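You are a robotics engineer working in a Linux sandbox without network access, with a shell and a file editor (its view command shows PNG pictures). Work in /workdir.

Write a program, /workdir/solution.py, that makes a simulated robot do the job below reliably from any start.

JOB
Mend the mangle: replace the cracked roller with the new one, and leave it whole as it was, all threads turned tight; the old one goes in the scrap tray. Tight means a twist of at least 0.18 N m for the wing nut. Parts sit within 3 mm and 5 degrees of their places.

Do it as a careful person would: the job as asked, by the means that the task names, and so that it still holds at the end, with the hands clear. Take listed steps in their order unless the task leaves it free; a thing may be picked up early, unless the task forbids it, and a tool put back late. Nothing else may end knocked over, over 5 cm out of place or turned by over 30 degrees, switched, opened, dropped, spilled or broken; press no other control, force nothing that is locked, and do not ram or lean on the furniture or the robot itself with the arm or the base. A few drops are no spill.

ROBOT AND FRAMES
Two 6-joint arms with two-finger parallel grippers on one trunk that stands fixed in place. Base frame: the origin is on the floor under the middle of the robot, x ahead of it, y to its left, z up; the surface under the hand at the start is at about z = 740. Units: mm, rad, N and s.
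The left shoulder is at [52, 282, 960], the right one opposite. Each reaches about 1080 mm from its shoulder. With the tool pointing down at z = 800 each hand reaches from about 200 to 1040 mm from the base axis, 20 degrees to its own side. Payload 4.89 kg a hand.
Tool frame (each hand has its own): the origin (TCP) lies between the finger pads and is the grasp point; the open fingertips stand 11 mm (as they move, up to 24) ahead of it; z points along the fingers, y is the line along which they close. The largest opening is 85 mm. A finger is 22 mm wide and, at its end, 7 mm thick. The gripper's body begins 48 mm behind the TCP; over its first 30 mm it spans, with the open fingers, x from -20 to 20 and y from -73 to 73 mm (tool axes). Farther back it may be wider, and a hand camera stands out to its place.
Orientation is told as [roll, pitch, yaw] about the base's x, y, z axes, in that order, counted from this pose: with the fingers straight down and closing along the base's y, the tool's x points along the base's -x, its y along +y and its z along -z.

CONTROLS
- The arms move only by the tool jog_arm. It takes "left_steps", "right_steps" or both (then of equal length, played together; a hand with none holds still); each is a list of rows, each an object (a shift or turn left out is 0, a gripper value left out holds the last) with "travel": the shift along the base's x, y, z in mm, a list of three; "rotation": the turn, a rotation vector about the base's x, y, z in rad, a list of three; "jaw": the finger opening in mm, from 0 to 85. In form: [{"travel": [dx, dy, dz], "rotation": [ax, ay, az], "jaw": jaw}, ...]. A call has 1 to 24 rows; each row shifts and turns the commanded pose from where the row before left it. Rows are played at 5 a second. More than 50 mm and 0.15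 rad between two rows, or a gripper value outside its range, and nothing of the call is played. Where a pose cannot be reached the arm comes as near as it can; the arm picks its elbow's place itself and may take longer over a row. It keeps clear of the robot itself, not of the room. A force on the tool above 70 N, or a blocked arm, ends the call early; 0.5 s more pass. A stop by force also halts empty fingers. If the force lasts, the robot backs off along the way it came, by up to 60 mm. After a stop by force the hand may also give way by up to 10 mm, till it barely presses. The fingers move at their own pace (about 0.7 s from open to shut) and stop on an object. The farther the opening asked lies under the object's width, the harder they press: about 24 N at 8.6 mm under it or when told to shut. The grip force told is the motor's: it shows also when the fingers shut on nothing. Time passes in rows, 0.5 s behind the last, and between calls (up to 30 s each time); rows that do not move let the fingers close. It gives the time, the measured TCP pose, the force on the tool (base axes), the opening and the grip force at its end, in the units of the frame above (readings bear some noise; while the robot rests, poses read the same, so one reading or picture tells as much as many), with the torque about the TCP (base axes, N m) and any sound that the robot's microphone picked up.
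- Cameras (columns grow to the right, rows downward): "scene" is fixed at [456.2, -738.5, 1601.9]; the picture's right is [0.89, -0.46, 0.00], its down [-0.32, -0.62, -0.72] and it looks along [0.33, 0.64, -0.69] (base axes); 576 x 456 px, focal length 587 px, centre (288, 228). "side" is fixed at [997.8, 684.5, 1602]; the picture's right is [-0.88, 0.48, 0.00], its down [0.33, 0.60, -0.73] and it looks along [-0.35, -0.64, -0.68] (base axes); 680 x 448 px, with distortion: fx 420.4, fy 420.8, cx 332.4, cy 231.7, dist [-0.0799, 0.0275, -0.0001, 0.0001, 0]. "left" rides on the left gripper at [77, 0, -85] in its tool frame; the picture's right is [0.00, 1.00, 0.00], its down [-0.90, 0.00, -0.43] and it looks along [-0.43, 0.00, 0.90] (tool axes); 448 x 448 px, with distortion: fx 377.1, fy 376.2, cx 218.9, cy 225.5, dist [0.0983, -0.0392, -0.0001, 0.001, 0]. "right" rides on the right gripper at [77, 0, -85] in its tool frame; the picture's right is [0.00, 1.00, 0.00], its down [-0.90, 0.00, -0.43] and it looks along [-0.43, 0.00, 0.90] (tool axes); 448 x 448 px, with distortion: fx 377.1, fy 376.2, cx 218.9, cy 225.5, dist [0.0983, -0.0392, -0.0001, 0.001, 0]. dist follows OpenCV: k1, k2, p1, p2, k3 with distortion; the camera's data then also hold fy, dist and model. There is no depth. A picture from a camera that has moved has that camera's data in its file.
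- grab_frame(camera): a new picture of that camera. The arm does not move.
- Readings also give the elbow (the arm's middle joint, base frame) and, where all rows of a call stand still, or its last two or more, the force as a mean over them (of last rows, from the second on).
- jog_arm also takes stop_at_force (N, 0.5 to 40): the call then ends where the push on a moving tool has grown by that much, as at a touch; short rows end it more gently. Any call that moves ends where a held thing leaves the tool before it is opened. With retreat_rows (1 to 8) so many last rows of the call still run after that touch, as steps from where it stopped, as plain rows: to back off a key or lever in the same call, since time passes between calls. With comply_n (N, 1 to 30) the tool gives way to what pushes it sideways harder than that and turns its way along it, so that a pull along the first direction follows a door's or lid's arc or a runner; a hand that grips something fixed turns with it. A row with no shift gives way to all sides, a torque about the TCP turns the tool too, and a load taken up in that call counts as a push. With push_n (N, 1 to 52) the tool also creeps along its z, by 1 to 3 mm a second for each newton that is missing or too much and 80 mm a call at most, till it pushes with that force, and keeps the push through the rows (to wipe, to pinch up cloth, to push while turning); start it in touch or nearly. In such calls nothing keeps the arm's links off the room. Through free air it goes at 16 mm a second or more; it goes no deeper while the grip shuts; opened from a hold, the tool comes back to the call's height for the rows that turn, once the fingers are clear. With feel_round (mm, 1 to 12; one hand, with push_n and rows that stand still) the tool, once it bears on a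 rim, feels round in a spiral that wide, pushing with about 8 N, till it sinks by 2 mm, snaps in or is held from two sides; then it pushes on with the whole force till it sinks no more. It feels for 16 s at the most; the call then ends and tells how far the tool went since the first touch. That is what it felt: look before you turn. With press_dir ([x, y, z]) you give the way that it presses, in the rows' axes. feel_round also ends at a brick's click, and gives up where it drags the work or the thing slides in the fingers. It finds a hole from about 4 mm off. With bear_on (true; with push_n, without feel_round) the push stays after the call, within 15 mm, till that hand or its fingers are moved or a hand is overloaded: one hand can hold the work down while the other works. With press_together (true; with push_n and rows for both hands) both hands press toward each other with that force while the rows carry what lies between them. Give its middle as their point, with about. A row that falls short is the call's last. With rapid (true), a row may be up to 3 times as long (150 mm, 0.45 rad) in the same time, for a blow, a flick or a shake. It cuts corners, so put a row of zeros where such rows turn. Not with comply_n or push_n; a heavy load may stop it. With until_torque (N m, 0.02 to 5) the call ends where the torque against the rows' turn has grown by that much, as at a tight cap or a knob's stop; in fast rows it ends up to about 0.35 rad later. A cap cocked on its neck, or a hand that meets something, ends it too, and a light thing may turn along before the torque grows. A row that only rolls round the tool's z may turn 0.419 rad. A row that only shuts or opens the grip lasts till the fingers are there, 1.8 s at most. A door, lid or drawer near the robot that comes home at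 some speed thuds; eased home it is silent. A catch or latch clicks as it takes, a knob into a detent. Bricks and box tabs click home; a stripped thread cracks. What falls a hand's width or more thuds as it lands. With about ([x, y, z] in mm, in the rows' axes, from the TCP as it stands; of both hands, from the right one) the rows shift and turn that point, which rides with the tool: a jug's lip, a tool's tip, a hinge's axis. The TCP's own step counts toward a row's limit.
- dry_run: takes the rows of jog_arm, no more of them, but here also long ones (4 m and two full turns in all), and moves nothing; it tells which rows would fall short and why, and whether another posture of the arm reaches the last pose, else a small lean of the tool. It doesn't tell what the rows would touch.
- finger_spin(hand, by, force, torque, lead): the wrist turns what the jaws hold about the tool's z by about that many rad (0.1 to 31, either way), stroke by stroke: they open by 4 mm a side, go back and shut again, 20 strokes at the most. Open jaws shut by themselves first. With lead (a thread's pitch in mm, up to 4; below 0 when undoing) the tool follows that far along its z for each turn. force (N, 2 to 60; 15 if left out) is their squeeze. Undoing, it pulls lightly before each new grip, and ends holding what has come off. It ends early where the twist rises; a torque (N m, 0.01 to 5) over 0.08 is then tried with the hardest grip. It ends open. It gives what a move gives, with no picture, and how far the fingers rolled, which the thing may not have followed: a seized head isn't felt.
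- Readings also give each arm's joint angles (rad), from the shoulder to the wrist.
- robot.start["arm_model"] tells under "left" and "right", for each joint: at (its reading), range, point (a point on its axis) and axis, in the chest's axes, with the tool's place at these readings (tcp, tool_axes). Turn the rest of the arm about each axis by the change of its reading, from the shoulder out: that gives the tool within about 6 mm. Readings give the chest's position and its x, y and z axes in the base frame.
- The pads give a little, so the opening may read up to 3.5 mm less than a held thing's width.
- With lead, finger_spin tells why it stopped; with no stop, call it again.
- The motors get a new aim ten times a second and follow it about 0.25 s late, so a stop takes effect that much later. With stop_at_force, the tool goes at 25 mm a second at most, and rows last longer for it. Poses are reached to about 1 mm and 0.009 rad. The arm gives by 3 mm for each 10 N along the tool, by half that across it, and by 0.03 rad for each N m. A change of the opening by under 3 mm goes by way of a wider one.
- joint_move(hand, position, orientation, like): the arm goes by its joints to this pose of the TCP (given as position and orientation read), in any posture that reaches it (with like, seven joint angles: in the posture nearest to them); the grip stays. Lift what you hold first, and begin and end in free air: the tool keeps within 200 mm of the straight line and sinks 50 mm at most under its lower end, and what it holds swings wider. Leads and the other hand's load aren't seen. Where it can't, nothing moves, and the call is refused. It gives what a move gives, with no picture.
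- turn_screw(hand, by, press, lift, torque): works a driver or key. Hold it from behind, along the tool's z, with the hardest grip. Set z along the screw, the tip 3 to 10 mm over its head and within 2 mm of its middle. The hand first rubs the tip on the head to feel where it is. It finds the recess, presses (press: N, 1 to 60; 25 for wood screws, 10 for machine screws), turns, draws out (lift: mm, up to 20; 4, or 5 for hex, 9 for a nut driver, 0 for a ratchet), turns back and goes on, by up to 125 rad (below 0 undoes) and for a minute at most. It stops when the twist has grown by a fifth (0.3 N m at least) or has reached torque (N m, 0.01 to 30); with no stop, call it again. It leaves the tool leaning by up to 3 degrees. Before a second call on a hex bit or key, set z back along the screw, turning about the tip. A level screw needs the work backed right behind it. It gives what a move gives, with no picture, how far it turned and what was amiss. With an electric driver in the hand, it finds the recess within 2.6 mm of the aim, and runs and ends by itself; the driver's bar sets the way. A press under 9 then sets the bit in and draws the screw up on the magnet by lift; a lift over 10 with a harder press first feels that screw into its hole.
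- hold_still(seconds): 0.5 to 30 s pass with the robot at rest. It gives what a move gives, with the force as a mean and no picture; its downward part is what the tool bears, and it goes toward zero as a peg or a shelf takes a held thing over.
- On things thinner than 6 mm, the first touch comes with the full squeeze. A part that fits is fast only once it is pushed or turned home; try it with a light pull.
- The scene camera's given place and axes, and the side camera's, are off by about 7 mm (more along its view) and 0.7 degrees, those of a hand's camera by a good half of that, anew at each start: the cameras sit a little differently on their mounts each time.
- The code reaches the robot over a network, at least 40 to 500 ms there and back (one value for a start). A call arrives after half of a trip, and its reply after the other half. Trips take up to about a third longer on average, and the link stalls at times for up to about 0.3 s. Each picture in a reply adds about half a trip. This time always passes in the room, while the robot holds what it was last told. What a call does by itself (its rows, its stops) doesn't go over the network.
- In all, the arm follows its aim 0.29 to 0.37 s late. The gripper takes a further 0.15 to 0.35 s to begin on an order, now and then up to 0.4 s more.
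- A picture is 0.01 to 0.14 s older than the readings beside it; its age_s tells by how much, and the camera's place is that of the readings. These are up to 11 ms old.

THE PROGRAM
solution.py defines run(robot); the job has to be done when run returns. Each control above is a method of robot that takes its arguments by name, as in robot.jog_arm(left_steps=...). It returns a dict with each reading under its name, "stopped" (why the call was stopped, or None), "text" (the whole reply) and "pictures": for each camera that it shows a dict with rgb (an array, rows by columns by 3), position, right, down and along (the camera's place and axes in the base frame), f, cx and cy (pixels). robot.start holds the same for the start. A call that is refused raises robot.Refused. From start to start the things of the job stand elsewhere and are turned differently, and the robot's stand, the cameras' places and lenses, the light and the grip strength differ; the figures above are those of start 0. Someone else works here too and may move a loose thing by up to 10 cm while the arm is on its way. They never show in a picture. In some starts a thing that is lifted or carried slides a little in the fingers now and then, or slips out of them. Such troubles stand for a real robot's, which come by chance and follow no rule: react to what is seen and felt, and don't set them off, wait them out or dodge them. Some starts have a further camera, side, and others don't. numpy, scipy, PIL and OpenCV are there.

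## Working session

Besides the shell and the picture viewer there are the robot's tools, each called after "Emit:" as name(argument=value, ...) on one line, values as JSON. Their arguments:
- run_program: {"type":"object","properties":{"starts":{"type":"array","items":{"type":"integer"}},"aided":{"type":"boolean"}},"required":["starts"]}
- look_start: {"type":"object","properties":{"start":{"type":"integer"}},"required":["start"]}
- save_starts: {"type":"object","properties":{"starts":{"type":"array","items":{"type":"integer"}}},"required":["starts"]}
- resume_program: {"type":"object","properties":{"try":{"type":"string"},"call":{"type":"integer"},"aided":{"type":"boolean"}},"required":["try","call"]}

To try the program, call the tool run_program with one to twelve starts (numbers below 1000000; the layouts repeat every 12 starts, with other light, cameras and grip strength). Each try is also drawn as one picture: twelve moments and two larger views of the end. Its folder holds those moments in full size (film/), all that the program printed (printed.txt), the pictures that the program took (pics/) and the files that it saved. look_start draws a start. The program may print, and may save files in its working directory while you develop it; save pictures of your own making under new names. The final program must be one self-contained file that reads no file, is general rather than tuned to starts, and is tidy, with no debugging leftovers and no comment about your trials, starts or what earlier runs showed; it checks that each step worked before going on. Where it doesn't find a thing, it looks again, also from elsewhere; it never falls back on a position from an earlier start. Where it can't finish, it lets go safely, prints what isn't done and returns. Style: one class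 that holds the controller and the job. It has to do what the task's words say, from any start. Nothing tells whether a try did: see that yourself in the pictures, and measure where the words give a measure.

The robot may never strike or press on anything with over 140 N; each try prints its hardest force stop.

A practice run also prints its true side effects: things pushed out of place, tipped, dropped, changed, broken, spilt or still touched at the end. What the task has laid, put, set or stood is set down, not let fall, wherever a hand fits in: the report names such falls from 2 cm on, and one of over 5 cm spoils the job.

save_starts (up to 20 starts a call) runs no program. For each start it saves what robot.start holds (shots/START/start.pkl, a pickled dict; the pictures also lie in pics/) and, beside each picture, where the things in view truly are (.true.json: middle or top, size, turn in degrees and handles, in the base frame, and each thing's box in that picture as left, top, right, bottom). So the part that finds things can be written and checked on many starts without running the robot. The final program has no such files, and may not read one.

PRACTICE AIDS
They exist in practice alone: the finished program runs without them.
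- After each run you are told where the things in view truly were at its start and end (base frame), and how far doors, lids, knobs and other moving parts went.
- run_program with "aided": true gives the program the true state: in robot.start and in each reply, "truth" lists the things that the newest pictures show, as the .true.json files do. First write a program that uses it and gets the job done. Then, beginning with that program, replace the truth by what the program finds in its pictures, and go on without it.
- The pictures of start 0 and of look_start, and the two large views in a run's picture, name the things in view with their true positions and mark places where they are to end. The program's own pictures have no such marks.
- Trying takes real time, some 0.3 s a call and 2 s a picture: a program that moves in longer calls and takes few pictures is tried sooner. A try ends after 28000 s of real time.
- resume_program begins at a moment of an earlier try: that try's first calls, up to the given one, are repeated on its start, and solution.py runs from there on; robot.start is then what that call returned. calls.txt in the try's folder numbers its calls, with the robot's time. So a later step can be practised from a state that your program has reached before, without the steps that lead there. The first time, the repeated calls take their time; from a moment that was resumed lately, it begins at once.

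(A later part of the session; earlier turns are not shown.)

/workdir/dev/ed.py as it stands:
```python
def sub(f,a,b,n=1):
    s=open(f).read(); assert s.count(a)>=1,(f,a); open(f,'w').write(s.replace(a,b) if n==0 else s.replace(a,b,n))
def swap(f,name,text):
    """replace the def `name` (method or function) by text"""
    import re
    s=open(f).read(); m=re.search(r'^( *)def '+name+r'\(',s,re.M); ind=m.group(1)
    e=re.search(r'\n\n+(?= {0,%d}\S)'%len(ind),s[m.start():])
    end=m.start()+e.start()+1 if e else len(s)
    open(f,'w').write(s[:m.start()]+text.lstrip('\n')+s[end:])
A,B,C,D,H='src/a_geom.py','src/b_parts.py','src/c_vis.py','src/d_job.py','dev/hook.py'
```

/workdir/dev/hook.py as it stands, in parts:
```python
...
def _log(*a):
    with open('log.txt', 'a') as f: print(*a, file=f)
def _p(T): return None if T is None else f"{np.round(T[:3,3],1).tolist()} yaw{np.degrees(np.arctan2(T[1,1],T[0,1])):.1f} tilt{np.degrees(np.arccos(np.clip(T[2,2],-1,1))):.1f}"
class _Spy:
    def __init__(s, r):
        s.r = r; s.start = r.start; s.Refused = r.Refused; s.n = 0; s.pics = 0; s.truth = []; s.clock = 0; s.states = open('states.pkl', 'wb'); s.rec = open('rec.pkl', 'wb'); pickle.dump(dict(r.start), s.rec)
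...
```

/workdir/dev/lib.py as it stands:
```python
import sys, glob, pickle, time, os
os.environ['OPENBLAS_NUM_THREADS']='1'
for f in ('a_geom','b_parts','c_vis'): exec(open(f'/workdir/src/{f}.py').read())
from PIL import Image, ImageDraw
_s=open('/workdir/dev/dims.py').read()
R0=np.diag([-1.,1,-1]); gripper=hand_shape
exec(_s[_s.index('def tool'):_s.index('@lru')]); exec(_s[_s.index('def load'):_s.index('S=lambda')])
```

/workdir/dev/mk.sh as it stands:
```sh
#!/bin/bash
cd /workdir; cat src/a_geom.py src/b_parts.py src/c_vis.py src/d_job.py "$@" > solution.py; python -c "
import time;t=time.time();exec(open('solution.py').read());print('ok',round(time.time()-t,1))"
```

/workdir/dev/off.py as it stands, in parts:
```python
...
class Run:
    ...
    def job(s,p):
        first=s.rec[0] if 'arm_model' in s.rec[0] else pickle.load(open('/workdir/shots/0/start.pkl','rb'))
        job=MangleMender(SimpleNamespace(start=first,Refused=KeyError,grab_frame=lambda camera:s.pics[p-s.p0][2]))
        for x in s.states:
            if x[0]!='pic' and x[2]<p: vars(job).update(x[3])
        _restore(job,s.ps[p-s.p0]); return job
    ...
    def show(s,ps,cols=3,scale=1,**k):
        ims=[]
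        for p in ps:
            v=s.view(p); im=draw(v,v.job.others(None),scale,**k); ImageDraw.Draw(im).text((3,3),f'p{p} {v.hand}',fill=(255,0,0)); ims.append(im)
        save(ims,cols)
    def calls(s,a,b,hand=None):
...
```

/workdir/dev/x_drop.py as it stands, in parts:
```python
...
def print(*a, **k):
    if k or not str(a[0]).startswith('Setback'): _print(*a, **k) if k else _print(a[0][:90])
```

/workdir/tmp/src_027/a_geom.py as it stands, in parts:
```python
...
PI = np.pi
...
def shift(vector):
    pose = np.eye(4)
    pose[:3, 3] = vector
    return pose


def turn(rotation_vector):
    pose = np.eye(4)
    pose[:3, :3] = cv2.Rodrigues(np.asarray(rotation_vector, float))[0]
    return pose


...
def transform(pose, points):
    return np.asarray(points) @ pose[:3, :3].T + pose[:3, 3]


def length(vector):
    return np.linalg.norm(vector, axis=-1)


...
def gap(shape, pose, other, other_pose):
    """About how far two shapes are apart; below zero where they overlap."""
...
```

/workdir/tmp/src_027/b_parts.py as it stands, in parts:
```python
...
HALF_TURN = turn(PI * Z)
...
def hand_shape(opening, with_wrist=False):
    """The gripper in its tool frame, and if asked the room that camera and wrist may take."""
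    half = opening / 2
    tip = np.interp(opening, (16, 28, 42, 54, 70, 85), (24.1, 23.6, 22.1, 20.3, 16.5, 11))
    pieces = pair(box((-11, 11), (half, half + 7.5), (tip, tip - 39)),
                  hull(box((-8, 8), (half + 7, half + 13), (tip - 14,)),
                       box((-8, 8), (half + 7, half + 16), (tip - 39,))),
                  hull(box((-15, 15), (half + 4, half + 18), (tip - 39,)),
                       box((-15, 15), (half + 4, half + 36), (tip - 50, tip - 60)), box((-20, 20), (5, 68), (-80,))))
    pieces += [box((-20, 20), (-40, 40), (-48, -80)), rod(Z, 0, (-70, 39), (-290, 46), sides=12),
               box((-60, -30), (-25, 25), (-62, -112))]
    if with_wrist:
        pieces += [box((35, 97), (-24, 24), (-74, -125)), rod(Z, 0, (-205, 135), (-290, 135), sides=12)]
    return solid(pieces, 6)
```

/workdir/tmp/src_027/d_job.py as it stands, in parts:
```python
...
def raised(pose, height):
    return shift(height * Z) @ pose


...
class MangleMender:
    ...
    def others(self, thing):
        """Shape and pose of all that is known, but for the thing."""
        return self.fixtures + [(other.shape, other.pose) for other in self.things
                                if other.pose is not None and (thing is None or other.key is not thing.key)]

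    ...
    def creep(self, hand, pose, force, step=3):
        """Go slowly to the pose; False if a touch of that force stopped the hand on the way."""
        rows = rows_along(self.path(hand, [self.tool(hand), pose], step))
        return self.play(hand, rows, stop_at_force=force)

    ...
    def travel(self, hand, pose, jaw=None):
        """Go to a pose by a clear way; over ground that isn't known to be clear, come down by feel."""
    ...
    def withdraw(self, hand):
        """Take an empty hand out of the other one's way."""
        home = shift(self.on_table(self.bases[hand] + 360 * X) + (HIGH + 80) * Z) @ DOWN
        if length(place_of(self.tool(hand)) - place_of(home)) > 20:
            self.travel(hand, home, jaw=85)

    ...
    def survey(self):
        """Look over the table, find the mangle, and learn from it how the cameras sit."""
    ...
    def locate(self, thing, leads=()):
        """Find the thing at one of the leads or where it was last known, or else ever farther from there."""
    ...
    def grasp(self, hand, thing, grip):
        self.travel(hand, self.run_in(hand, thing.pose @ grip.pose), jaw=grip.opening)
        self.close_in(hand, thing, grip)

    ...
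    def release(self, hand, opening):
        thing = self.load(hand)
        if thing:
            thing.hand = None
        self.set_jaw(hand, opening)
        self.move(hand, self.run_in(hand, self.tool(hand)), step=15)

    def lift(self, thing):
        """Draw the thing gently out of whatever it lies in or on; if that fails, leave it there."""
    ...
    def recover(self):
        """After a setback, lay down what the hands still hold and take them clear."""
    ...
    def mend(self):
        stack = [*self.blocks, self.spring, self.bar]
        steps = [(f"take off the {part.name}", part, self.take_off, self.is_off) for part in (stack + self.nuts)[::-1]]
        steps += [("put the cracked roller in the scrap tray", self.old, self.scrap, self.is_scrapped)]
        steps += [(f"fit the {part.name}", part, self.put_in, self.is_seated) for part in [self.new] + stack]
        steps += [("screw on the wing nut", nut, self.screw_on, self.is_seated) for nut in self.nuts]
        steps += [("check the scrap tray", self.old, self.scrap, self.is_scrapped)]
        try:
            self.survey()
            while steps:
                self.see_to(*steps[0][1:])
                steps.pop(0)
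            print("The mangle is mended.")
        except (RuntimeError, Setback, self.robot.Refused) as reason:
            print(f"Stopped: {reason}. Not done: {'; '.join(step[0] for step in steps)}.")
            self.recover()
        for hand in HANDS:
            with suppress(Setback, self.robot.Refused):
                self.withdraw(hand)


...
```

View /workdir/tmp/a.png

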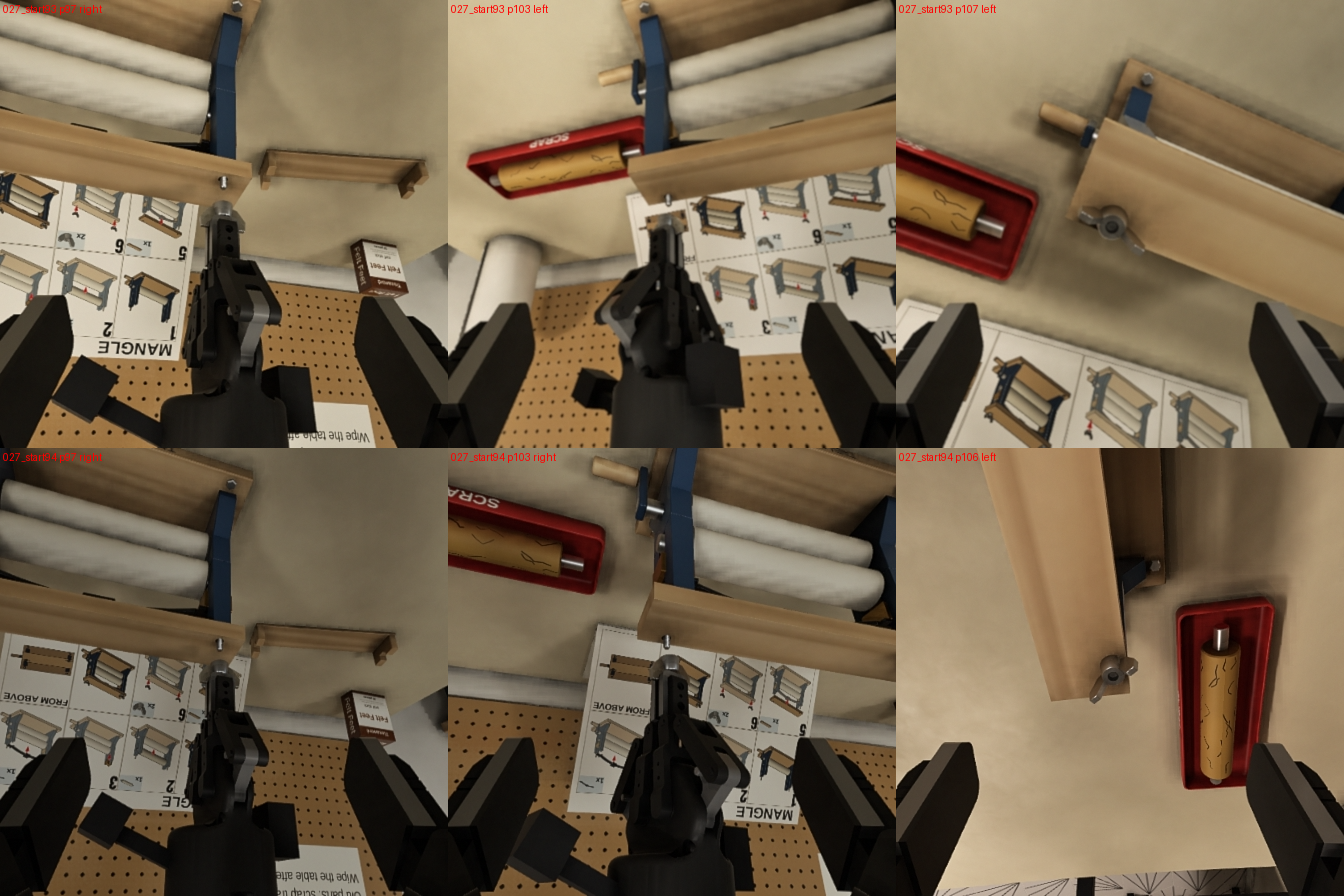

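```bash
cd /workdir && dev/lg 027_start89 "spring is no longer" 3 32 1 | grep -v "rank"; echo ------; dev/lg 027_start90 "SETBACK" 4 0 8 | grep -v rank
```

```text
1052s c497 p79 locate leaf spring [530.1, 151.6, 752.8] yaw89.9 tilt0.0  sup 0.72
1052s c499 p79 plan leaf spring ('left', 22, '[530.1, 151.6, 773.8] yaw-0.1 tilt180.0', '->', '[693.9, 149.9, 922.6] yaw-0.0 tilt180.0')
SETBACK 1056s c501 p80 confirm leaf spring the leaf spring is no longer where it was
1073s c509 p82 locate leaf spring [469.9, 82.5, 752.8] yaw89.5 tilt0.0  sup 0.28
1073s c509 p82 plan leaf spring None
1073s c511 p82 plan leaf spring ('left', 14, '[470.6, 160.5, 765.8] yaw-0.5 tilt180.0', '->', '[530.0, 228.0, 765.8] yaw-0.0 tilt180.0')
1079s c513 p83 confirm leaf spring [470.1, 82.6, 752.8] yaw89.5 tilt0.0  sup 0.78
1087s c518 p84 confirm leaf spring [470.1, 82.8, 752.8] yaw89.6 tilt0.0  sup 0.82
SETBACK 1092s c521 p84 close_in leaf spring something is in the way at the leaf spring
1100s c526 p85 locate leaf spring [469.3, 82.8, 752.8] yaw89.4 tilt0.0  sup 0.73
1100s c526 p85 plan leaf spring None
1100s c528 p85 plan leaf spring ('left', 14, '[470.1, 160.8, 765.8] yaw-0.6 tilt180.0', '->', '[530.0, 228.0, 765.8] yaw-0.0 tilt180.0')
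1106s c530 p86 confirm leaf spring [470.3, 82.1, 752.8] yaw89.5 tilt0.0  sup 0.72
1112s c533 p87 confirm leaf spring [470.3, 82.4, 752.8] yaw89.5 tilt0.0  sup 0.79
SETBACK 1117s c536 p87 close_in leaf spring something is in the way at the leaf spring
1125s c541 p88 locate leaf spring [469.6, 82.3, 752.8] yaw89.5 tilt0.0  sup 0.74
1125s c541 p88 plan leaf spring None
1125s c543 p88 plan leaf spring ('left', 14, '[468.9, 4.3, 765.8] yaw-0.5 tilt180.0', '->', '[530.0, 72.0, 765.8] yaw-0.0 tilt180.0')
1131s c545 p89 confirm leaf spring [470.0, 82.3, 752.8] yaw89.6 tilt0.0  sup 0.81
1139s c550 p90 confirm leaf spring [470.1, 82.3, 752.8] yaw89.6 tilt0.0  sup 0.81
1143s c552 p90 close_in leaf spring [470.1, 82.3, 752.8] yaw89.6 tilt0.0 
1144s c553 p90 lift leaf spring [469.1, 81.2, 760.6] yaw89.4 tilt0.2 
1154s c557 p90 set_down leaf spring [530.6, 150.8, 753.0] yaw89.9 tilt0.3 
1160s c561 p91 locate leaf spring [530.3, 151.2, 752.8] yaw89.6 tilt0.0  sup 0.73
1160s c563 p91 plan leaf spring ('left', 22, '[530.3, 151.2, 773.8] yaw-0.4 tilt180.0', '->', '[693.9, 149.9, 922.6] yaw-0.0 tilt180.0')
1164s c565 p92 confirm leaf spring [530.5, 151.3, 752.8] yaw89.7 tilt0.0  sup 0.79
1170s c568 p93 confirm leaf spring [530.6, 151.5, 752.8] yaw89.7 tilt0.0  sup 0.78
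1173s c570 p93 close_in leaf spring [530.6, 151.5, 752.8] yaw89.7 tilt0.0 
1175s c571 p93 lift leaf spring [530.9, 151.4, 760.4] yaw90.0 tilt0.3 
------
629s c282 p40 confirm bearing block [793.8, -162.4, 869.7] yaw89.7 tilt0.6  sup 0.91
633s c284 p40 close_in bearing block [793.8, -162.4, 869.7] yaw89.7 tilt0.6 
637s c285 p40 lift bearing block [792.8, -162.1, 941.5] yaw89.6 tilt0.9 
stop 286 right stopped in row 13 (right hand): the held thing left the tool ['heard: thud'] [612.2, -306.4, 1001.6] op 0.3 F [1.5, 0.0, -1.3]
SETBACK 642s c287 p40 set_down bearing block the bearing block slipped
--
1212s c587 p99 confirm wing nut [690.4, 307.8, 750.9] yaw90.2 tilt0.0  sup 0.87
1215s c589 p99 close_in wing nut [690.4, 307.8, 750.9] yaw90.2 tilt0.0 
1217s c590 p99 lift wing nut [689.1, 307.3, 759.0] yaw90.5 tilt0.3 
stop 591 left stopped in row 18 (left hand): the held thing left the tool ['heard: thud'] [725.4, 207.9, 991.6] op 0.0 F [0.0, 0.3, 0.6]
SETBACK 1224s c592 p99 lower_into_seat wing nut the wing nut slipped
--
1254s c610 p103 confirm wing nut [707.4, 255.5, 750.9] yaw124.9 tilt0.0  sup 0.83
1258s c612 p103 close_in wing nut [707.4, 255.5, 750.9] yaw124.9 tilt0.0 
1259s c613 p103 lift wing nut [706.8, 255.7, 759.0] yaw125.3 tilt0.4 
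stop 614 left stopped in row 9 (left hand): the held thing left the tool [] [709.4, 255.7, 957.2] op 0.1 F [0.5, 0.4, -2.2]
SETBACK 1265s c615 p103 lower_into_seat wing nut the wing nut slipped
--
1281s c624 p105 locate wing nut [703.2, 293.2, 746.8] yaw72.7 tilt97.0  sup 0.37
1281s c624 p105 plan wing nut None
1281s c626 p105 plan wing nut ('left', 37, '[689.9, 297.4, 765.4] yaw72.7 tilt135.5', '->', '[672.6, 289.9, 762.6] yaw-60.0 tilt127.5')
1288s c628 p106 confirm wing nut [703.3, 293.6, 746.8] yaw73.5 tilt97.0  sup 0.83
SETBACK 1297s c633 p107 confirm wing nut the wing nut is no longer where it was
--
1321s c649 p110 confirm wing nut [703.6, 293.6, 746.8] yaw73.1 tilt97.0  sup 0.43
1326s c651 p110 close_in wing nut [703.6, 293.6, 746.8] yaw73.1 tilt97.0 
1327s c652 p110 lift wing nut [703.3, 294.0, 755.2] yaw73.2 tilt97.0 
stop 653 left stopped in row 18 (left hand): the held thing left the tool [] [678.7, 291.5, 798.9] op 0.2 F [0.5, -0.2, -0.2]
SETBACK 1334s c654 p110 set_down wing nut the wing nut slipped
--
1572s c764 p120 confirm wing nut [690.3, -399.1, 750.9] yaw89.8 tilt0.0  sup 0.78
1576s c766 p120 close_in wing nut [690.3, -399.1, 750.9] yaw89.8 tilt0.0 
1578s c767 p120 lift wing nut [691.6, -398.9, 758.9] yaw90.1 tilt0.2 
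stop 768 right stopped in row 14 (right hand): the held thing left the tool ['heard: thud'] [711.2, -359.0, 990.5] op 0.0 F [-1.0, -0.2, -1.0]
SETBACK 1584s c769 p120 lower_into_seat wing nut the wing nut slipped
```

```bash
cd /workdir && export OMP_NUM_THREADS=1 && python - <<'E'
exec(open('/workdir/dev/off.py').read())
r=Run('027_start89'); r.calls(514,521); r.calls(531,536); r.calls(547,552); j=r.job(84); print(j.bar.pose[:3,3])
r.show([82,84,90])
E
grep "locate top bar" runs/027_start89/log.txt
```

```text
514 l 2 [-1.2, 0.8, -11.2] {}  [471.3, 161.4, 810.1] [0.004, -0.003, -1.578] 27.6 [0.0, -0.9, -0.1] -0.03 
515 l 2 [-0.6, -0.8, 0.7] {}  [470.3, 160.8, 810.3] [-0.009, -0.002, -1.578] 27.6 [-0.5, -0.3, -0.4] -0.01 
516 l 2 [0.4, -0.2, 0.5] {}  [470.7, 160.7, 811.3] [-0.002, 0.003, -1.586] 27.6 [0.5, -0.1, -1.3] -0.01 
517 l 15 [-0.0, -0.1, -42.5] {'stop_': 5} row 15 [469.7, 159.4, 773.9] [0.002, -0.003, -1.578] 28.0 [0.4, -0.5, 0.3] -0.01 
519 l 6 [1.0, 1.4, -8.1] {'stop_': 5} row 3  [470.2, 159.4, 773.9] [0.002, -0.003, -1.578] 27.5 [0.6, -0.5, 1.3] 0.01 
520 l 2 [0, 0, 0] {}  [470.0, 159.3, 773.9] [0.004, -0.003, -1.578] 27.5 [-0.3, 0.5, 1.2] -0.02 
521 l 5 [-0.2, 0.2, 55.0] {}  [468.6, 158.8, 827.0] [0.004, -0.003, -1.578] 27.5 [0.5, 0.5, -0.1] -0.02 
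531 l 2 [3.6, 1.6, -10.2] {}  [470.9, 160.3, 810.9] [-0.002, -0.002, -1.581] 28.3 [0.3, 0.8, -0.5] 0.02 
532 l 15 [0.0, -0.2, -42.1] {'stop_': 5} row 15 [471.9, 160.3, 773.8] [0.005, 0.002, -1.581] 28.3 [-0.1, 0.0, 0.4] 0.0 
534 l 6 [-1.0, 0.1, -8.0] {'stop_': 5} row 3  [471.7, 160.2, 773.8] [0.005, 0.002, -1.581] 28.3 [1.1, 0.0, 0.4] 0.01 
535 l 2 [0, 0, 0] {}  [471.7, 160.2, 773.8] [0.005, 0.002, -1.581] 28.3 [-1.0, -0.4, 0.4] -0.03 
536 l 5 [-0.3, -0.1, 55.0] {}  [472.1, 160.5, 829.6] [0.005, 0.002, -1.581] 28.3 [0.4, -0.3, -0.8] 0.0 
547 l 2 [0.6, -0.4, 0.5] {}  [468.2, 3.7, 810.5] [0.0, 0.0, -1.581] 28.0 [-0.2, -0.2, 0.1] 0.01 
548 l 2 [1.2, 0.6, 0.3] {}  [470.3, 4.6, 810.3] [0.0, 0.0, -1.572] 28.0 [-0.2, 0.5, 0.6] -0.01 
549 l 14 [-0.9, -0.3, -41.5] {'stop_': 5}  [469.9, 5.3, 770.0] [-0.002, 0.0, -1.581] 28.0 [-0.4, 0.0, 0.3] -0.02 
551 l 3 [-0.3, -1.0, -4.2] {'stop_': 5}  [468.5, 3.3, 765.8] [-0.002, 0.0, -1.581] 28.0 [-0.3, -0.2, 0.1] 0.0 
552 l 2 [0, 0, 0] {}  [468.5, 3.4, 765.9] [-0.002, 0.0, -1.581] 15.2 [-0.2, 0.1, 0.1] -0.03 
[420.49 151.04 747.77]
    520s c231 p29 cpu63 locate top bar [694.0, 150.0, 922.8] yaw90.0 tilt1.7  sup 0.69
    555s c249 p32 cpu65 locate top bar [420.5, 151.0, 747.8] yaw90.1 tilt0.0  sup 0.95
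    1206s c588 p97 cpu136 locate top bar [420.5, 151.5, 747.8] yaw90.2 tilt0.0  sup 0.95
    1252s c615 p102 cpu138 locate top bar [694.8, 151.0, 922.7] yaw89.7 tilt2.0  sup 0.59
```

View /workdir/tmp/a.png

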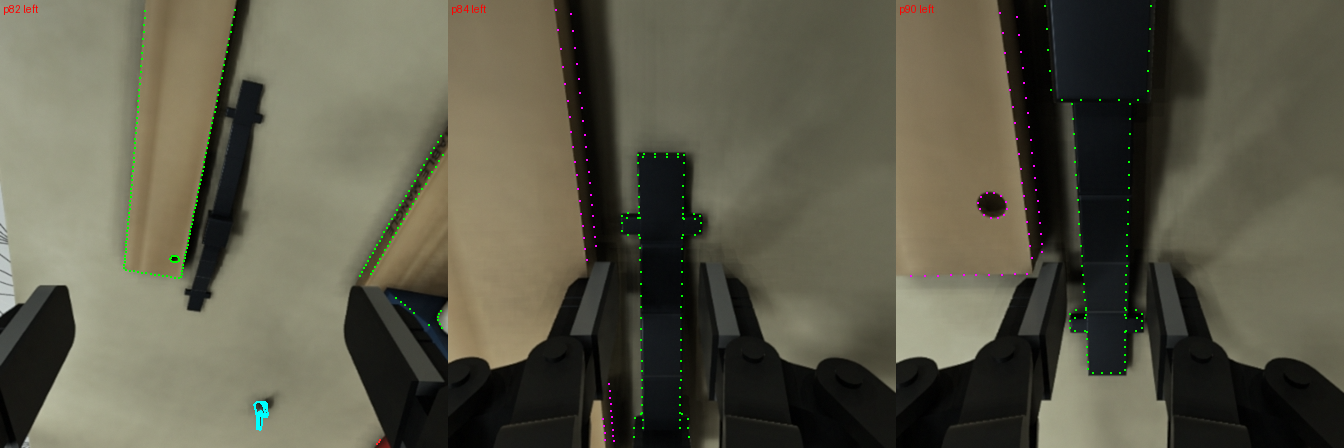

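```bash
cd /workdir && export OMP_NUM_THREADS=1 && python - <<'E'
exec(open('dev/ed.py').read())
sub(B,"(half + 7, half + 13), (tip - 14,))","(half + 7, half + 12), (tip - 6,))")
sub(D,"        except (RuntimeError, Setback, self.robot.Refused) as reason:","        except Exception as reason:")
E
cat > dev/x_layout.py <<'E'

def _extra(job):
    def mend():
        rng = np.random.default_rng(int(abs(job.state['pictures']['scene']['position'][0]) * 10))
        job.survey()
        for k in range(5):
            new = job.new; rest = transform(job.mangle, (130, 310, 21))
            def step(new):
                for _ in range(300):
                    off = np.array([rng.uniform(-120, 220), rng.uniform(-330, 150), 0]) * (k > 0)
                    goal = shift(rest + off) @ turn(rng.uniform(0, PI) * (k > 0) * Z)
                    if length(goal[:2, 3]) > 1060 or goal[1, 3] > 560 or min(gap(new.shape, goal, *o) for o in job.others(new)) < 25: continue
                    plan = job.plan(new, [(0, goal), (0, goal @ HALF_TURN)], new.fitting_grips)
                    if plan: break
                else: raise RuntimeError('no goal')
                hand, grip, goal = plan; job.grasp(hand, new, grip); job.lift(new); aim = goal @ grip.pose
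                job.travel(hand, raised(aim, 70)); job.creep(hand, raised(aim, -5), 6, 2); job.release(hand, 70); job.withdraw(hand); done.append(1)
                _log('LAID', k, _p(new.pose))
            done = []
            for _ in range(6):
                try:
                    job.locate(new); step(new); break
                except Setback as e: print(k, 'setback', e); job.recover()
            laid = new.pose; state = job.state; job.__init__(job.robot); job.state = state; p0 = job.robot.pics
            job.survey()
            t = [x for x in job.robot.truth if x['name'] == 'new roller']
            print(k, (laid[:3, 3] - rest).round().astype(int).tolist(), 'pics', job.robot.pics - p0, 'err', t and np.round(job.new.pose[:3, 3] - t[0]['centre']).astype(int).tolist(), 'z', t and round(t[0]['centre'][2]))
    job.mend = mend
E
dev/mk.sh dev/hook.py dev/x_layout.py
```

```text
ok 0.8
```

Emit:
run_program(starts=[96,97,100,101,103,104,105,107], aided=true)

```text
start 96: the program ran to its end; ended at 688 s after 317 calls; force stops 0; side effects: none; picture: runs/028_start96/film.png
truly, at the start (base frame, mm): new roller middle [727.0, 363.0, 765.0], turned 6.0 degrees; bearing block middle [744.0, 112.0, 870.0], turned -90.0 degrees; bearing block middle [744.0, -112.0, 870.0], turned -90.0 degrees; leaf spring middle [744.0, 0.0, 902.0], turned -90.0 degrees; top bar middle [744.0, 0.0, 923.0], turned -90.0 degrees; wing nut middle [726.0, 112.0, 942.0], turned -90.0 degrees; wing nut middle [762.0, -112.0, 942.0], turned -90.0 degrees; cracked roller middle [744.0, 0.0, 843.0], turned -90.0 degrees; scrap top [874.0, -310.0, 744.0], turned -90.0 degrees
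truly, at the end (base frame, mm): new roller middle [1068.0, 274.0, 761.0], turned 73.0 degrees; bearing block middle [744.0, 112.0, 870.0], turned -90.0 degrees; bearing block middle [744.0, -112.0, 870.0], turned -90.0 degrees; leaf spring middle [744.0, 0.0, 902.0], turned -90.0 degrees; top bar middle [744.0, 0.0, 923.0], turned -90.0 degrees; wing nut middle [762.0, -112.0, 942.0], turned -90.0 degrees; cracked roller middle [744.0, 0.0, 843.0], turned -90.0 degrees; scrap top [874.0, -310.0, 744.0], turned -90.0 degrees; roller rest middle [829.0, 356.0, 757.0], turned -62.0 degrees; felt feet box middle [1104.0, 580.0, 795.0], turned -93.0 degrees
truly, parts that move: mangle crank turns from 0 (shut) to 360 (open) degrees: 0 at the start, 0 to 0 on the way, 0 at the end
0 setback the new roller is no longer where it was
0 [0, 0, 33] pics 23 err [-1, 1, 1] z 782
1 [42, 17, 33] pics 28 err [0, 0, 0] z 761
CRASH

start 97: the program ran to its end; ended at 1466 s after 747 calls; force stops 0; side effects: none; picture: runs/028_start97/film.png
truly, at the start (base frame, mm): new roller middle [749.0, 163.0, 761.0], turned -20.0 degrees; bearing block middle [794.0, 62.0, 870.0], turned -90.0 degrees; bearing block middle [794.0, -162.0, 870.0], turned -90.0 degrees; leaf spring middle [794.0, -50.0, 902.0], turned -90.0 degrees; top bar middle [794.0, -50.0, 923.0], turned -90.0 degrees; wing nut middle [776.0, 62.0, 942.0], turned -90.0 degrees; wing nut middle [812.0, -162.0, 942.0], turned -90.0 degrees; cracked roller middle [794.0, -50.0, 843.0], turned -90.0 degrees; scrap top [924.0, -360.0, 744.0], turned -90.0 degrees
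truly, at the end (base frame, mm): new roller middle [855.0, 379.0, 764.0], turned -54.0 degrees; bearing block middle [794.0, 62.0, 870.0], turned -90.0 degrees; bearing block middle [794.0, -162.0, 870.0], turned -90.0 degrees; leaf spring middle [794.0, -50.0, 902.0], turned -90.0 degrees; top bar middle [794.0, -50.0, 923.0], turned -90.0 degrees; wing nut middle [776.0, 62.0, 942.0], turned -90.0 degrees; wing nut middle [812.0, -162.0, 942.0], turned -90.0 degrees; cracked roller middle [794.0, -50.0, 843.0], turned -90.0 degrees; scrap top [924.0, -360.0, 744.0], turned -90.0 degrees
truly, parts that move: mangle crank turns from 0 (shut) to 360 (open) degrees: 0 at the start, 0 to 0 on the way, 0 at the end
0 [1, 1, 12] pics 21 err [-1, 0, 0] z 772
1 setback the new roller slipped
1 [80, 43, 5] pics 20 err [0, 1, -2] z 764
2 [-26, 128, 34] pics 20 err [0, 0, 0] z 761
3 [-84, 11, 5] pics 20 err [0, 1, -1] z 764
4 [-68, 120, 6] pics 60 err [0, 1, 2] z 764

start 100: the program ran to its end; ended at 1379 s after 592 calls; force stops 0; side effects: none; picture: runs/028_start100/film.png
truly, at the start (base frame, mm): new roller middle [941.0, 333.0, 761.0], turned -80.0 degrees; bearing block middle [744.0, 62.0, 870.0], turned -90.0 degrees; bearing block middle [744.0, -162.0, 870.0], turned -90.0 degrees; top bar middle [744.0, -50.0, 923.0], turned -90.0 degrees; wing nut middle [726.0, 62.0, 942.0], turned -90.0 degrees; wing nut middle [762.0, -162.0, 942.0], turned -90.0 degrees; cracked roller middle [744.0, -50.0, 843.0], turned -90.0 degrees; scrap top [874.0, -360.0, 744.0], turned -90.0 degrees
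truly, at the end (base frame, mm): new roller middle [982.0, 247.0, 761.0], turned -84.0 degrees; bearing block middle [744.0, 62.0, 870.0], turned -90.0 degrees; bearing block middle [744.0, -162.0, 870.0], turned -90.0 degrees; top bar middle [744.0, -50.0, 923.0], turned -90.0 degrees; wing nut middle [726.0, 62.0, 942.0], turned -90.0 degrees; wing nut middle [762.0, -162.0, 942.0], turned -90.0 degrees; cracked roller middle [744.0, -50.0, 843.0], turned -90.0 degrees; scrap top [874.0, -360.0, 744.0], turned -90.0 degrees; roller rest middle [879.0, 261.0, 757.0], turned -91.0 degrees; mangle crank middle [744.0, -59.0, 798.0], turned to 0.0 degrees (shut 0.0, open 360.0)
truly, parts that move: mangle crank turns from 0 (shut) to 360 (open) degrees: 0 at the start, 0 to 0 on the way, 0 at the end
0 [-1, 0, 21] pics 21 err [0, -1, -1] z 772
1 [-36, -56, 5] pics 20 err [0, 0, -3] z 766
2 [116, -37, 0] pics 26 err [0, 0, -1] z 761
3 [74, -31, 4] pics 20 err [-1, 0, -4] z 764
4 [105, -12, 0] pics 22 err [0, 0, -1] z 761

start 101: the program ran to its end; ended at 1298 s after 606 calls; force stops 0; side effects: none; picture: runs/028_start101/film.png
truly, at the start (base frame, mm): new roller middle [850.0, 205.0, 761.0], turned -111.0 degrees; bearing block middle [694.0, 262.0, 870.0], turned -90.0 degrees; bearing block middle [694.0, 38.0, 870.0], turned -90.0 degrees; leaf spring middle [694.0, 150.0, 902.0], turned -90.0 degrees; top bar middle [694.0, 150.0, 923.0], turned -90.0 degrees; wing nut middle [676.0, 262.0, 942.0], turned -90.0 degrees; wing nut middle [712.0, 38.0, 942.0], turned -90.0 degrees; cracked roller middle [694.0, 150.0, 843.0], turned -90.0 degrees; scrap top [824.0, -160.0, 744.0], turned -90.0 degrees
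truly, at the end (base frame, mm): new roller middle [875.0, 452.0, 765.0], turned -161.0 degrees; top bar middle [694.0, 150.0, 923.0], turned -90.0 degrees; wing nut middle [676.0, 262.0, 942.0], turned -90.0 degrees; wing nut middle [712.0, 38.0, 942.0], turned -90.0 degrees; cracked roller middle [694.0, 150.0, 843.0], turned -90.0 degrees; scrap top [824.0, -160.0, 744.0], turned -90.0 degrees; roller rest middle [824.0, 460.0, 757.0], turned -90.0 degrees; mangle crank middle [694.0, 141.0, 798.0], turned to 0.0 degrees (shut 0.0, open 360.0); leaflet middle [1103.0, 167.0, 873.0], turned -90.0 degrees; felt feet box middle [1054.0, 730.0, 795.0], turned -93.0 degrees
truly, parts that move: mangle crank turns from 0 (shut) to 360 (open) degrees: 0 at the start, 0 to 0 on the way, 0 at the end
0 [0, 0, 10] pics 21 err [0, 0, 0] z 772
1 [96, -277, 22] pics 25 err [0, 0, 1] z 783
2 [4, -28, 6] pics 20 err [0, 0, -4] z 766
3 setback something is in the way of the left hand
3 [-1, 25, 6] pics 20 err [1, 1, -4] z 766
4 [80, -70, 32] pics 20 err [1, 0, -4] z 765

start 103: the program ran to its end; ended at 1790 s after 825 calls; force stops 0; side effects: none; picture: runs/028_start103/film.png
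truly, at the start (base frame, mm): new roller middle [754.0, 267.0, 761.0], turned 60.0 degrees; bearing block middle [594.0, 262.0, 870.0], turned -90.0 degrees; bearing block middle [594.0, 38.0, 870.0], turned -90.0 degrees; leaf spring middle [594.0, 150.0, 902.0], turned -90.0 degrees; top bar middle [594.0, 150.0, 923.0], turned -90.0 degrees; wing nut middle [576.0, 262.0, 942.0], turned -90.0 degrees; wing nut middle [612.0, 38.0, 942.0], turned -90.0 degrees; cracked roller middle [594.0, 150.0, 843.0], turned -90.0 degrees; scrap top [724.0, -160.0, 744.0], turned -90.0 degrees; mangle crank middle [594.0, 141.0, 798.0], turned to 0.0 degrees (shut 0.0, open 360.0)
truly, at the end (base frame, mm): new roller middle [739.0, 294.0, 784.0], turned 91.0 degrees; bearing block middle [594.0, 262.0, 870.0], turned -90.0 degrees; bearing block middle [594.0, 38.0, 870.0], turned -90.0 degrees; leaf spring middle [594.0, 150.0, 902.0], turned -90.0 degrees; top bar middle [594.0, 150.0, 923.0], turned -90.0 degrees; wing nut middle [576.0, 262.0, 942.0], turned -90.0 degrees; wing nut middle [612.0, 38.0, 942.0], turned -90.0 degrees; cracked roller middle [594.0, 150.0, 843.0], turned -90.0 degrees; scrap top [724.0, -160.0, 744.0], turned -90.0 degrees; roller rest middle [724.0, 460.0, 757.0], turned -90.0 degrees; mangle crank middle [594.0, 141.0, 798.0], turned to 0.0 degrees (shut 0.0, open 360.0); leaflet middle [988.0, 181.0, 873.0], turned -95.0 degrees
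truly, parts that move: mangle crank turns from 0 (shut) to 360 (open) degrees: 0 at the start, 0 to 0 on the way, 0 at the end
0 [0, 0, 10] pics 21 err [0, 0, -1] z 772
1 setback something is in the way of the left hand
1 setback the new roller is no longer where it was
1 [134, 75, 0] pics 20 err [0, 0, 0] z 761
2 [51, -21, 4] pics 20 err [1, 0, 0] z 761
3 [174, -197, 70] pics 49 err [1, 1, 0] z 832
4 setback something is in the way of the left hand
4 [15, -165, 34] pics 21 err [0, 1, 0] z 784

start 104: the program ran to its end; ended at 1194 s after 568 calls; force stops 0; side effects: none; picture: runs/028_start104/film.png
truly, at the start (base frame, mm): new roller middle [692.0, 486.0, 761.0], turned -32.0 degrees; bearing block middle [694.0, 262.0, 870.0], turned -90.0 degrees; bearing block middle [694.0, 38.0, 870.0], turned -90.0 degrees; leaf spring middle [694.0, 150.0, 902.0], turned -90.0 degrees; top bar middle [694.0, 150.0, 923.0], turned -90.0 degrees; wing nut middle [676.0, 262.0, 942.0], turned -90.0 degrees; wing nut middle [712.0, 38.0, 942.0], turned -90.0 degrees; cracked roller middle [694.0, 150.0, 843.0], turned -90.0 degrees; scrap top [824.0, -160.0, 744.0], turned -90.0 degrees; mangle crank middle [694.0, 141.0, 798.0], turned to 0.0 degrees (shut 0.0, open 360.0)
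truly, at the end (base frame, mm): new roller middle [860.0, 410.0, 765.0], turned 108.0 degrees; bearing block middle [694.0, 262.0, 870.0], turned -90.0 degrees; bearing block middle [694.0, 38.0, 870.0], turned -90.0 degrees; leaf spring middle [694.0, 150.0, 902.0], turned -90.0 degrees; top bar middle [694.0, 150.0, 923.0], turned -90.0 degrees; wing nut middle [676.0, 262.0, 942.0], turned -90.0 degrees; wing nut middle [712.0, 38.0, 942.0], turned -90.0 degrees; cracked roller middle [694.0, 150.0, 843.0], turned -90.0 degrees; scrap top [824.0, -160.0, 744.0], turned -90.0 degrees; roller rest middle [823.0, 460.0, 757.0], turned -90.0 degrees; mangle crank middle [694.0, 141.0, 798.0], turned to 0.0 degrees (shut 0.0, open 360.0)
truly, parts that move: mangle crank turns from 0 (shut) to 360 (open) degrees: 0 at the start, 0 to 0 on the way, 0 at the end
0 [0, 1, 11] pics 22 err [-1, 0, 2] z 772
1 [30, 48, 31] pics 20 err [1, 1, -4] z 766
2 [75, -101, 5] pics 20 err [-1, 1, -3] z 764
3 [89, -149, 0] pics 20 err [-1, 0, 1] z 760
4 [33, -50, 6] pics 20 err [1, 2, -4] z 765

start 105: the program ran to its end; ended at 1135 s after 587 calls; force stops 0; side effects: none; picture: runs/028_start105/film.png
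truly, at the start (base frame, mm): new roller middle [776.0, 452.0, 764.0], turned -166.0 degrees; bearing block middle [744.0, 262.0, 870.0], turned -90.0 degrees; bearing block middle [744.0, 38.0, 870.0], turned -90.0 degrees; top bar middle [744.0, 150.0, 923.0], turned -90.0 degrees; wing nut middle [726.0, 262.0, 942.0], turned -90.0 degrees; wing nut middle [762.0, 38.0, 942.0], turned -90.0 degrees; cracked roller middle [744.0, 150.0, 843.0], turned -90.0 degrees; scrap top [874.0, -160.0, 744.0], turned -90.0 degrees
truly, at the end (base frame, mm): new roller middle [811.0, 365.0, 760.0], turned 157.0 degrees; bearing block middle [744.0, 262.0, 870.0], turned -90.0 degrees; bearing block middle [744.0, 38.0, 870.0], turned -90.0 degrees; top bar middle [744.0, 150.0, 923.0], turned -90.0 degrees; wing nut middle [726.0, 262.0, 942.0], turned -90.0 degrees; wing nut middle [762.0, 38.0, 942.0], turned -90.0 degrees; cracked roller middle [744.0, 150.0, 843.0], turned -90.0 degrees; scrap top [874.0, -160.0, 744.0], turned -90.0 degrees; mangle crank middle [744.0, 141.0, 798.0], turned to 0.0 degrees (shut 0.0, open 360.0); roller rest middle [884.0, 505.0, 757.0], turned -79.0 degrees
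truly, parts that move: mangle crank turns from 0 (shut) to 360 (open) degrees: 0 at the start, 0 to 0 on the way, 0 at the end
0 [-2, 1, 33] pics 20 err [0, -1, 0] z 761
1 [72, -316, 25] pics 20 err [0, 0, 1] z 760
2 [-92, 85, 0] pics 20 err [0, 0, 0] z 761
3 setback the new roller slipped
3 [27, -188, 19] pics 21 err [-1, 0, 0] z 770
4 [-62, -94, -1] pics 20 err [0, 1, 1] z 760

start 107: the program ran to its end; ended at 1360 s after 567 calls; force stops 0; side effects: none; picture: runs/028_start107/film.png
truly, at the start (base frame, mm): new roller middle [817.0, 290.0, 760.0], turned 93.0 degrees; bearing block middle [744.0, 162.0, 870.0], turned -90.0 degrees; bearing block middle [744.0, -62.0, 870.0], turned -90.0 degrees; leaf spring middle [744.0, 50.0, 902.0], turned -90.0 degrees; top bar middle [744.0, 50.0, 923.0], turned -90.0 degrees; wing nut middle [726.0, 162.0, 942.0], turned -90.0 degrees; wing nut middle [762.0, -62.0, 942.0], turned -90.0 degrees; cracked roller middle [744.0, 50.0, 843.0], turned -90.0 degrees; scrap top [874.0, -260.0, 744.0], turned -90.0 degrees; mangle crank middle [744.0, 41.0, 798.0], turned to 0.0 degrees (shut 0.0, open 360.0)
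truly, at the end (base frame, mm): new roller middle [815.0, 516.0, 761.0], turned 38.0 degrees; bearing block middle [744.0, -62.0, 870.0], turned -90.0 degrees; top bar middle [744.0, 50.0, 923.0], turned -90.0 degrees; wing nut middle [726.0, 162.0, 942.0], turned -89.0 degrees; wing nut middle [762.0, -62.0, 942.0], turned -90.0 degrees; cracked roller middle [744.0, 50.0, 843.0], turned -90.0 degrees; scrap top [874.0, -260.0, 744.0], turned -90.0 degrees; roller rest middle [881.0, 348.0, 757.0], turned -92.0 degrees; felt feet box middle [1104.0, 630.0, 795.0], turned -93.0 degrees
truly, parts that move: mangle crank turns from 0 (shut) to 360 (open) degrees: 0 at the start, 0 to 0 on the way, 0 at the end
0 [1, 0, 11] pics 21 err [-1, 0, 1] z 772
1 [14, 137, 34] pics 20 err [0, 0, -1] z 761
2 [35, -276, 32] pics 20 err [0, 0, 0] z 761
3 [-88, 115, 1] pics 20 err [-1, 0, 0] z 761
4 [-51, 146, 0] pics 20 err [-1, 0, 0] z 761
```

```bash
cd /workdir; tail -12 runs/028_start96/log.txt | cut -c1-150; echo; W=130 dev/lg 028_start97 "LAID 4" 0 75 1 | sed -n '1p;12,75p'
```

```text
  File "solution.py", line 1715, in run
    try: job.mend()
         ~~~~~~~~^^
  File "solution.py", line 1739, in mend
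    job.locate(new); step(new); break
                     ~~~~^^^^^
  File "solution.py", line 1732, in step
    else: raise RuntimeError('no goal')
          ^^^^^^^^^^^^^^^^^^^^^^^^^^^^^
RuntimeError: no goal

END 687.5 317 82 173.784597148

LAID 4 [855.8, 379.9, 767.0] yaw125.7 tilt0.2
rank p140 1 [(0.81, [923, -360, 740], 2), (0.81, [923, -360, 740], 2)]
1181s c605 p140 locate scrap tray [923.4, -360.0, 740.5] yaw89.9 tilt0.0 err [-0.6, -0.0, -11.5] true yaw-90.0 tilt0 sup 0.81
rank p140 1 [(0.52, [1083, -153, 761], 0), (0.5, [1083, -131, 761], 1), (0.49, [1082, -131, 761], 1)]
rank p140 1 [(0.47, [1083, -61, 761], 1), (0.43, [1081, -68, 762], 0), (0.43, [1083, -161, 762], 1)]
rank p140 1 [(0.75, [858, 380, 761], 3), (0.74, [857, 380, 761], 3), (0.74, [857, 380, 761], 3)]
rank p140 1 [(0.43, [1083, -175, 762], 1), (0.42, [1174, -244, 761], 1), (0.42, [1083, -175, 762], 1)]
rank p140 1 []
rank p140 1 [(0.33, [372, -345, 761], 0), (0.32, [371, -346, 761], 0)]
rank p140 6 [(0.47, [1288, 196, 762], 1), (0.47, [1288, 196, 762], 1), (0.45, [1083, -61, 761], 2)]
rank p141 1 [(0.33, [1288, 195, 762], 0), (0.32, [1288, 195, 762], 0)]
rank p141 1 [(0.39, [1171, 20, 761], 2), (0.38, [1220, 130, 761], 1), (0.38, [1267, 91, 761], 2)]
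rank p142 1 [(0.38, [1083, -62, 761], 4), (0.38, [1082, -61, 761], 4)]
rank p142 1 [(0.48, [1084, -138, 760], 6), (0.42, [1081, -137, 763], 3), (0.41, [1208, -29, 759], 2)]
rank p143 2 [(0.41, [1078, -136, 767], 6), (0.38, [1083, -154, 761], 3), (0.37, [1084, -141, 760], 42)]
rank p144 1 []
rank p144 1 [(0.38, [1219, -88, 761], 2), (0.37, [1222, -71, 760], 1), (0.37, [1220, -71, 760], 1)]
rank p145 1 []
rank p145 1 [(0.47, [1237, -352, 756], 5), (0.43, [1235, -350, 759], 5), (0.4, [1079, -162, 765], 3)]
rank p146 2 []
rank p147 1 []
rank p147 1 [(0.41, [1231, -114, 759], 2), (0.39, [1080, -138, 766], 4), (0.39, [1232, -115, 761], 0)]
rank p148 1 []
rank p148 1 [(0.44, [1080, -65, 764], 7), (0.42, [1089, -62, 755], 3), (0.42, [1228, -203, 762], 2)]
rank p149 2 [(0.38, [1073, -63, 773], 8), (0.37, [1084, -64, 760], 6), (0.36, [1070, -63, 777], 14)]
rank p150 2 [(0.3, [1228, -203, 762], 6)]
rank p151 1 [(0.65, [820, -38, 971], 1), (0.43, [821, -24, 969], 6), (0.36, [822, -21, 968], 6)]
rank p152 2 []
rank p153 1 []
rank p154 1 []
rank p155 1 [(0.36, [729, -74, 884], 6), (0.36, [729, -62, 884], 2)]
rank p156 1 []
rank p157 1 []
rank p158 1 [(0.51, [1143, 95, 766], 3), (0.48, [1149, 100, 762], 4), (0.46, [1080, -148, 762], 6)]
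rank p159 2 [(0.31, [1114, 68, 784], 2), (0.31, [1113, 68, 783], 2)]
rank p160 2 [(0.44, [1081, -150, 763], 10), (0.44, [1074, -148, 767], 7), (0.43, [1080, -150, 764], 13)]
rank p161 3 [(0.43, [1075, -155, 770], 34), (0.42, [1076, -154, 769], 18), (0.41, [1080, -138, 765], 5)]
rank p162 1 []
rank p163 1 []
rank p164 1 [(0.52, [1080, -174, 765], 3), (0.52, [1080, -174, 765], 4), (0.51, [1080, -174, 765], 4)]
rank p165 2 [(0.44, [1079, -173, 767], 10), (0.43, [1077, -173, 769], 17), (0.43, [1082, -174, 764], 16)]
rank p166 3 [(0.43, [1085, -148, 760], 15), (0.42, [1085, -148, 759], 19), (0.42, [1083, -148, 762], 35)]
rank p167 1 [(0.52, [1082, 46, 762], 5), (0.51, [1082, 46, 762], 7), (0.39, [1081, 47, 761], 4)]
rank p168 2 [(0.41, [1085, 20, 759], 7), (0.4, [1081, 20, 765], 24), (0.32, [1105, 48, 764], 2)]
rank p169 1 [(0.55, [902, -38, 960], 9), (0.52, [901, -42, 962], 10), (0.5, [901, -52, 961], 22)]
rank p170 2 []
rank p171 1 [(0.74, [1047, 40, 843], 47), (0.6, [1062, 66, 828], 39), (0.6, [1020, -101, 855], 56)]
rank p172 2 [(0.49, [1040, 33, 853], 46), (0.47, [1040, 33, 852], 46), (0.46, [1047, 40, 843], 48)]
rank p173 3 [(0.4, [1036, 55, 825], 63), (0.39, [1037, 55, 824], 53), (0.39, [1040, 33, 852], 46)]
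rank p174 2 [(0.41, [1045, 50, 848], 40), (0.4, [1053, 58, 838], 39), (0.39, [1066, 73, 814], 33)]
rank p175 1 [(0.47, [846, -79, 966], 1), (0.46, [847, -78, 966], 1), (0.36, [842, -101, 890], 2)]
rank p176 2 []
rank p177 1 [(0.41, [767, -242, 861], 73), (0.33, [837, -370, 853], 59)]
rank p178 1 []
rank p179 1 []
rank p180 1 [(0.84, [856, 380, 765], 14), (0.84, [856, 380, 764], 5), (0.83, [856, 380, 764], 8)]
rank p181 2 [(0.79, [855, 380, 766], 10), (0.79, [855, 380, 766], 18), (0.79, [855, 379, 766], 45)]
1466s c747 p181 locate new roller [855.3, 379.7, 766.2] yaw125.9 tilt2.2 err [0.3, 0.7, 2.2] true yaw-54.0 tilt43 sup 0.18
1466s c747 p181 survey  [793.9, -50.0, 740.5] yaw89.9 tilt0.0 [0.18, 0.79, 0.16, 0.29, 0.14, 0.22, 0.16, 0.18]
END 1466.2 747 181 327.536024815
```

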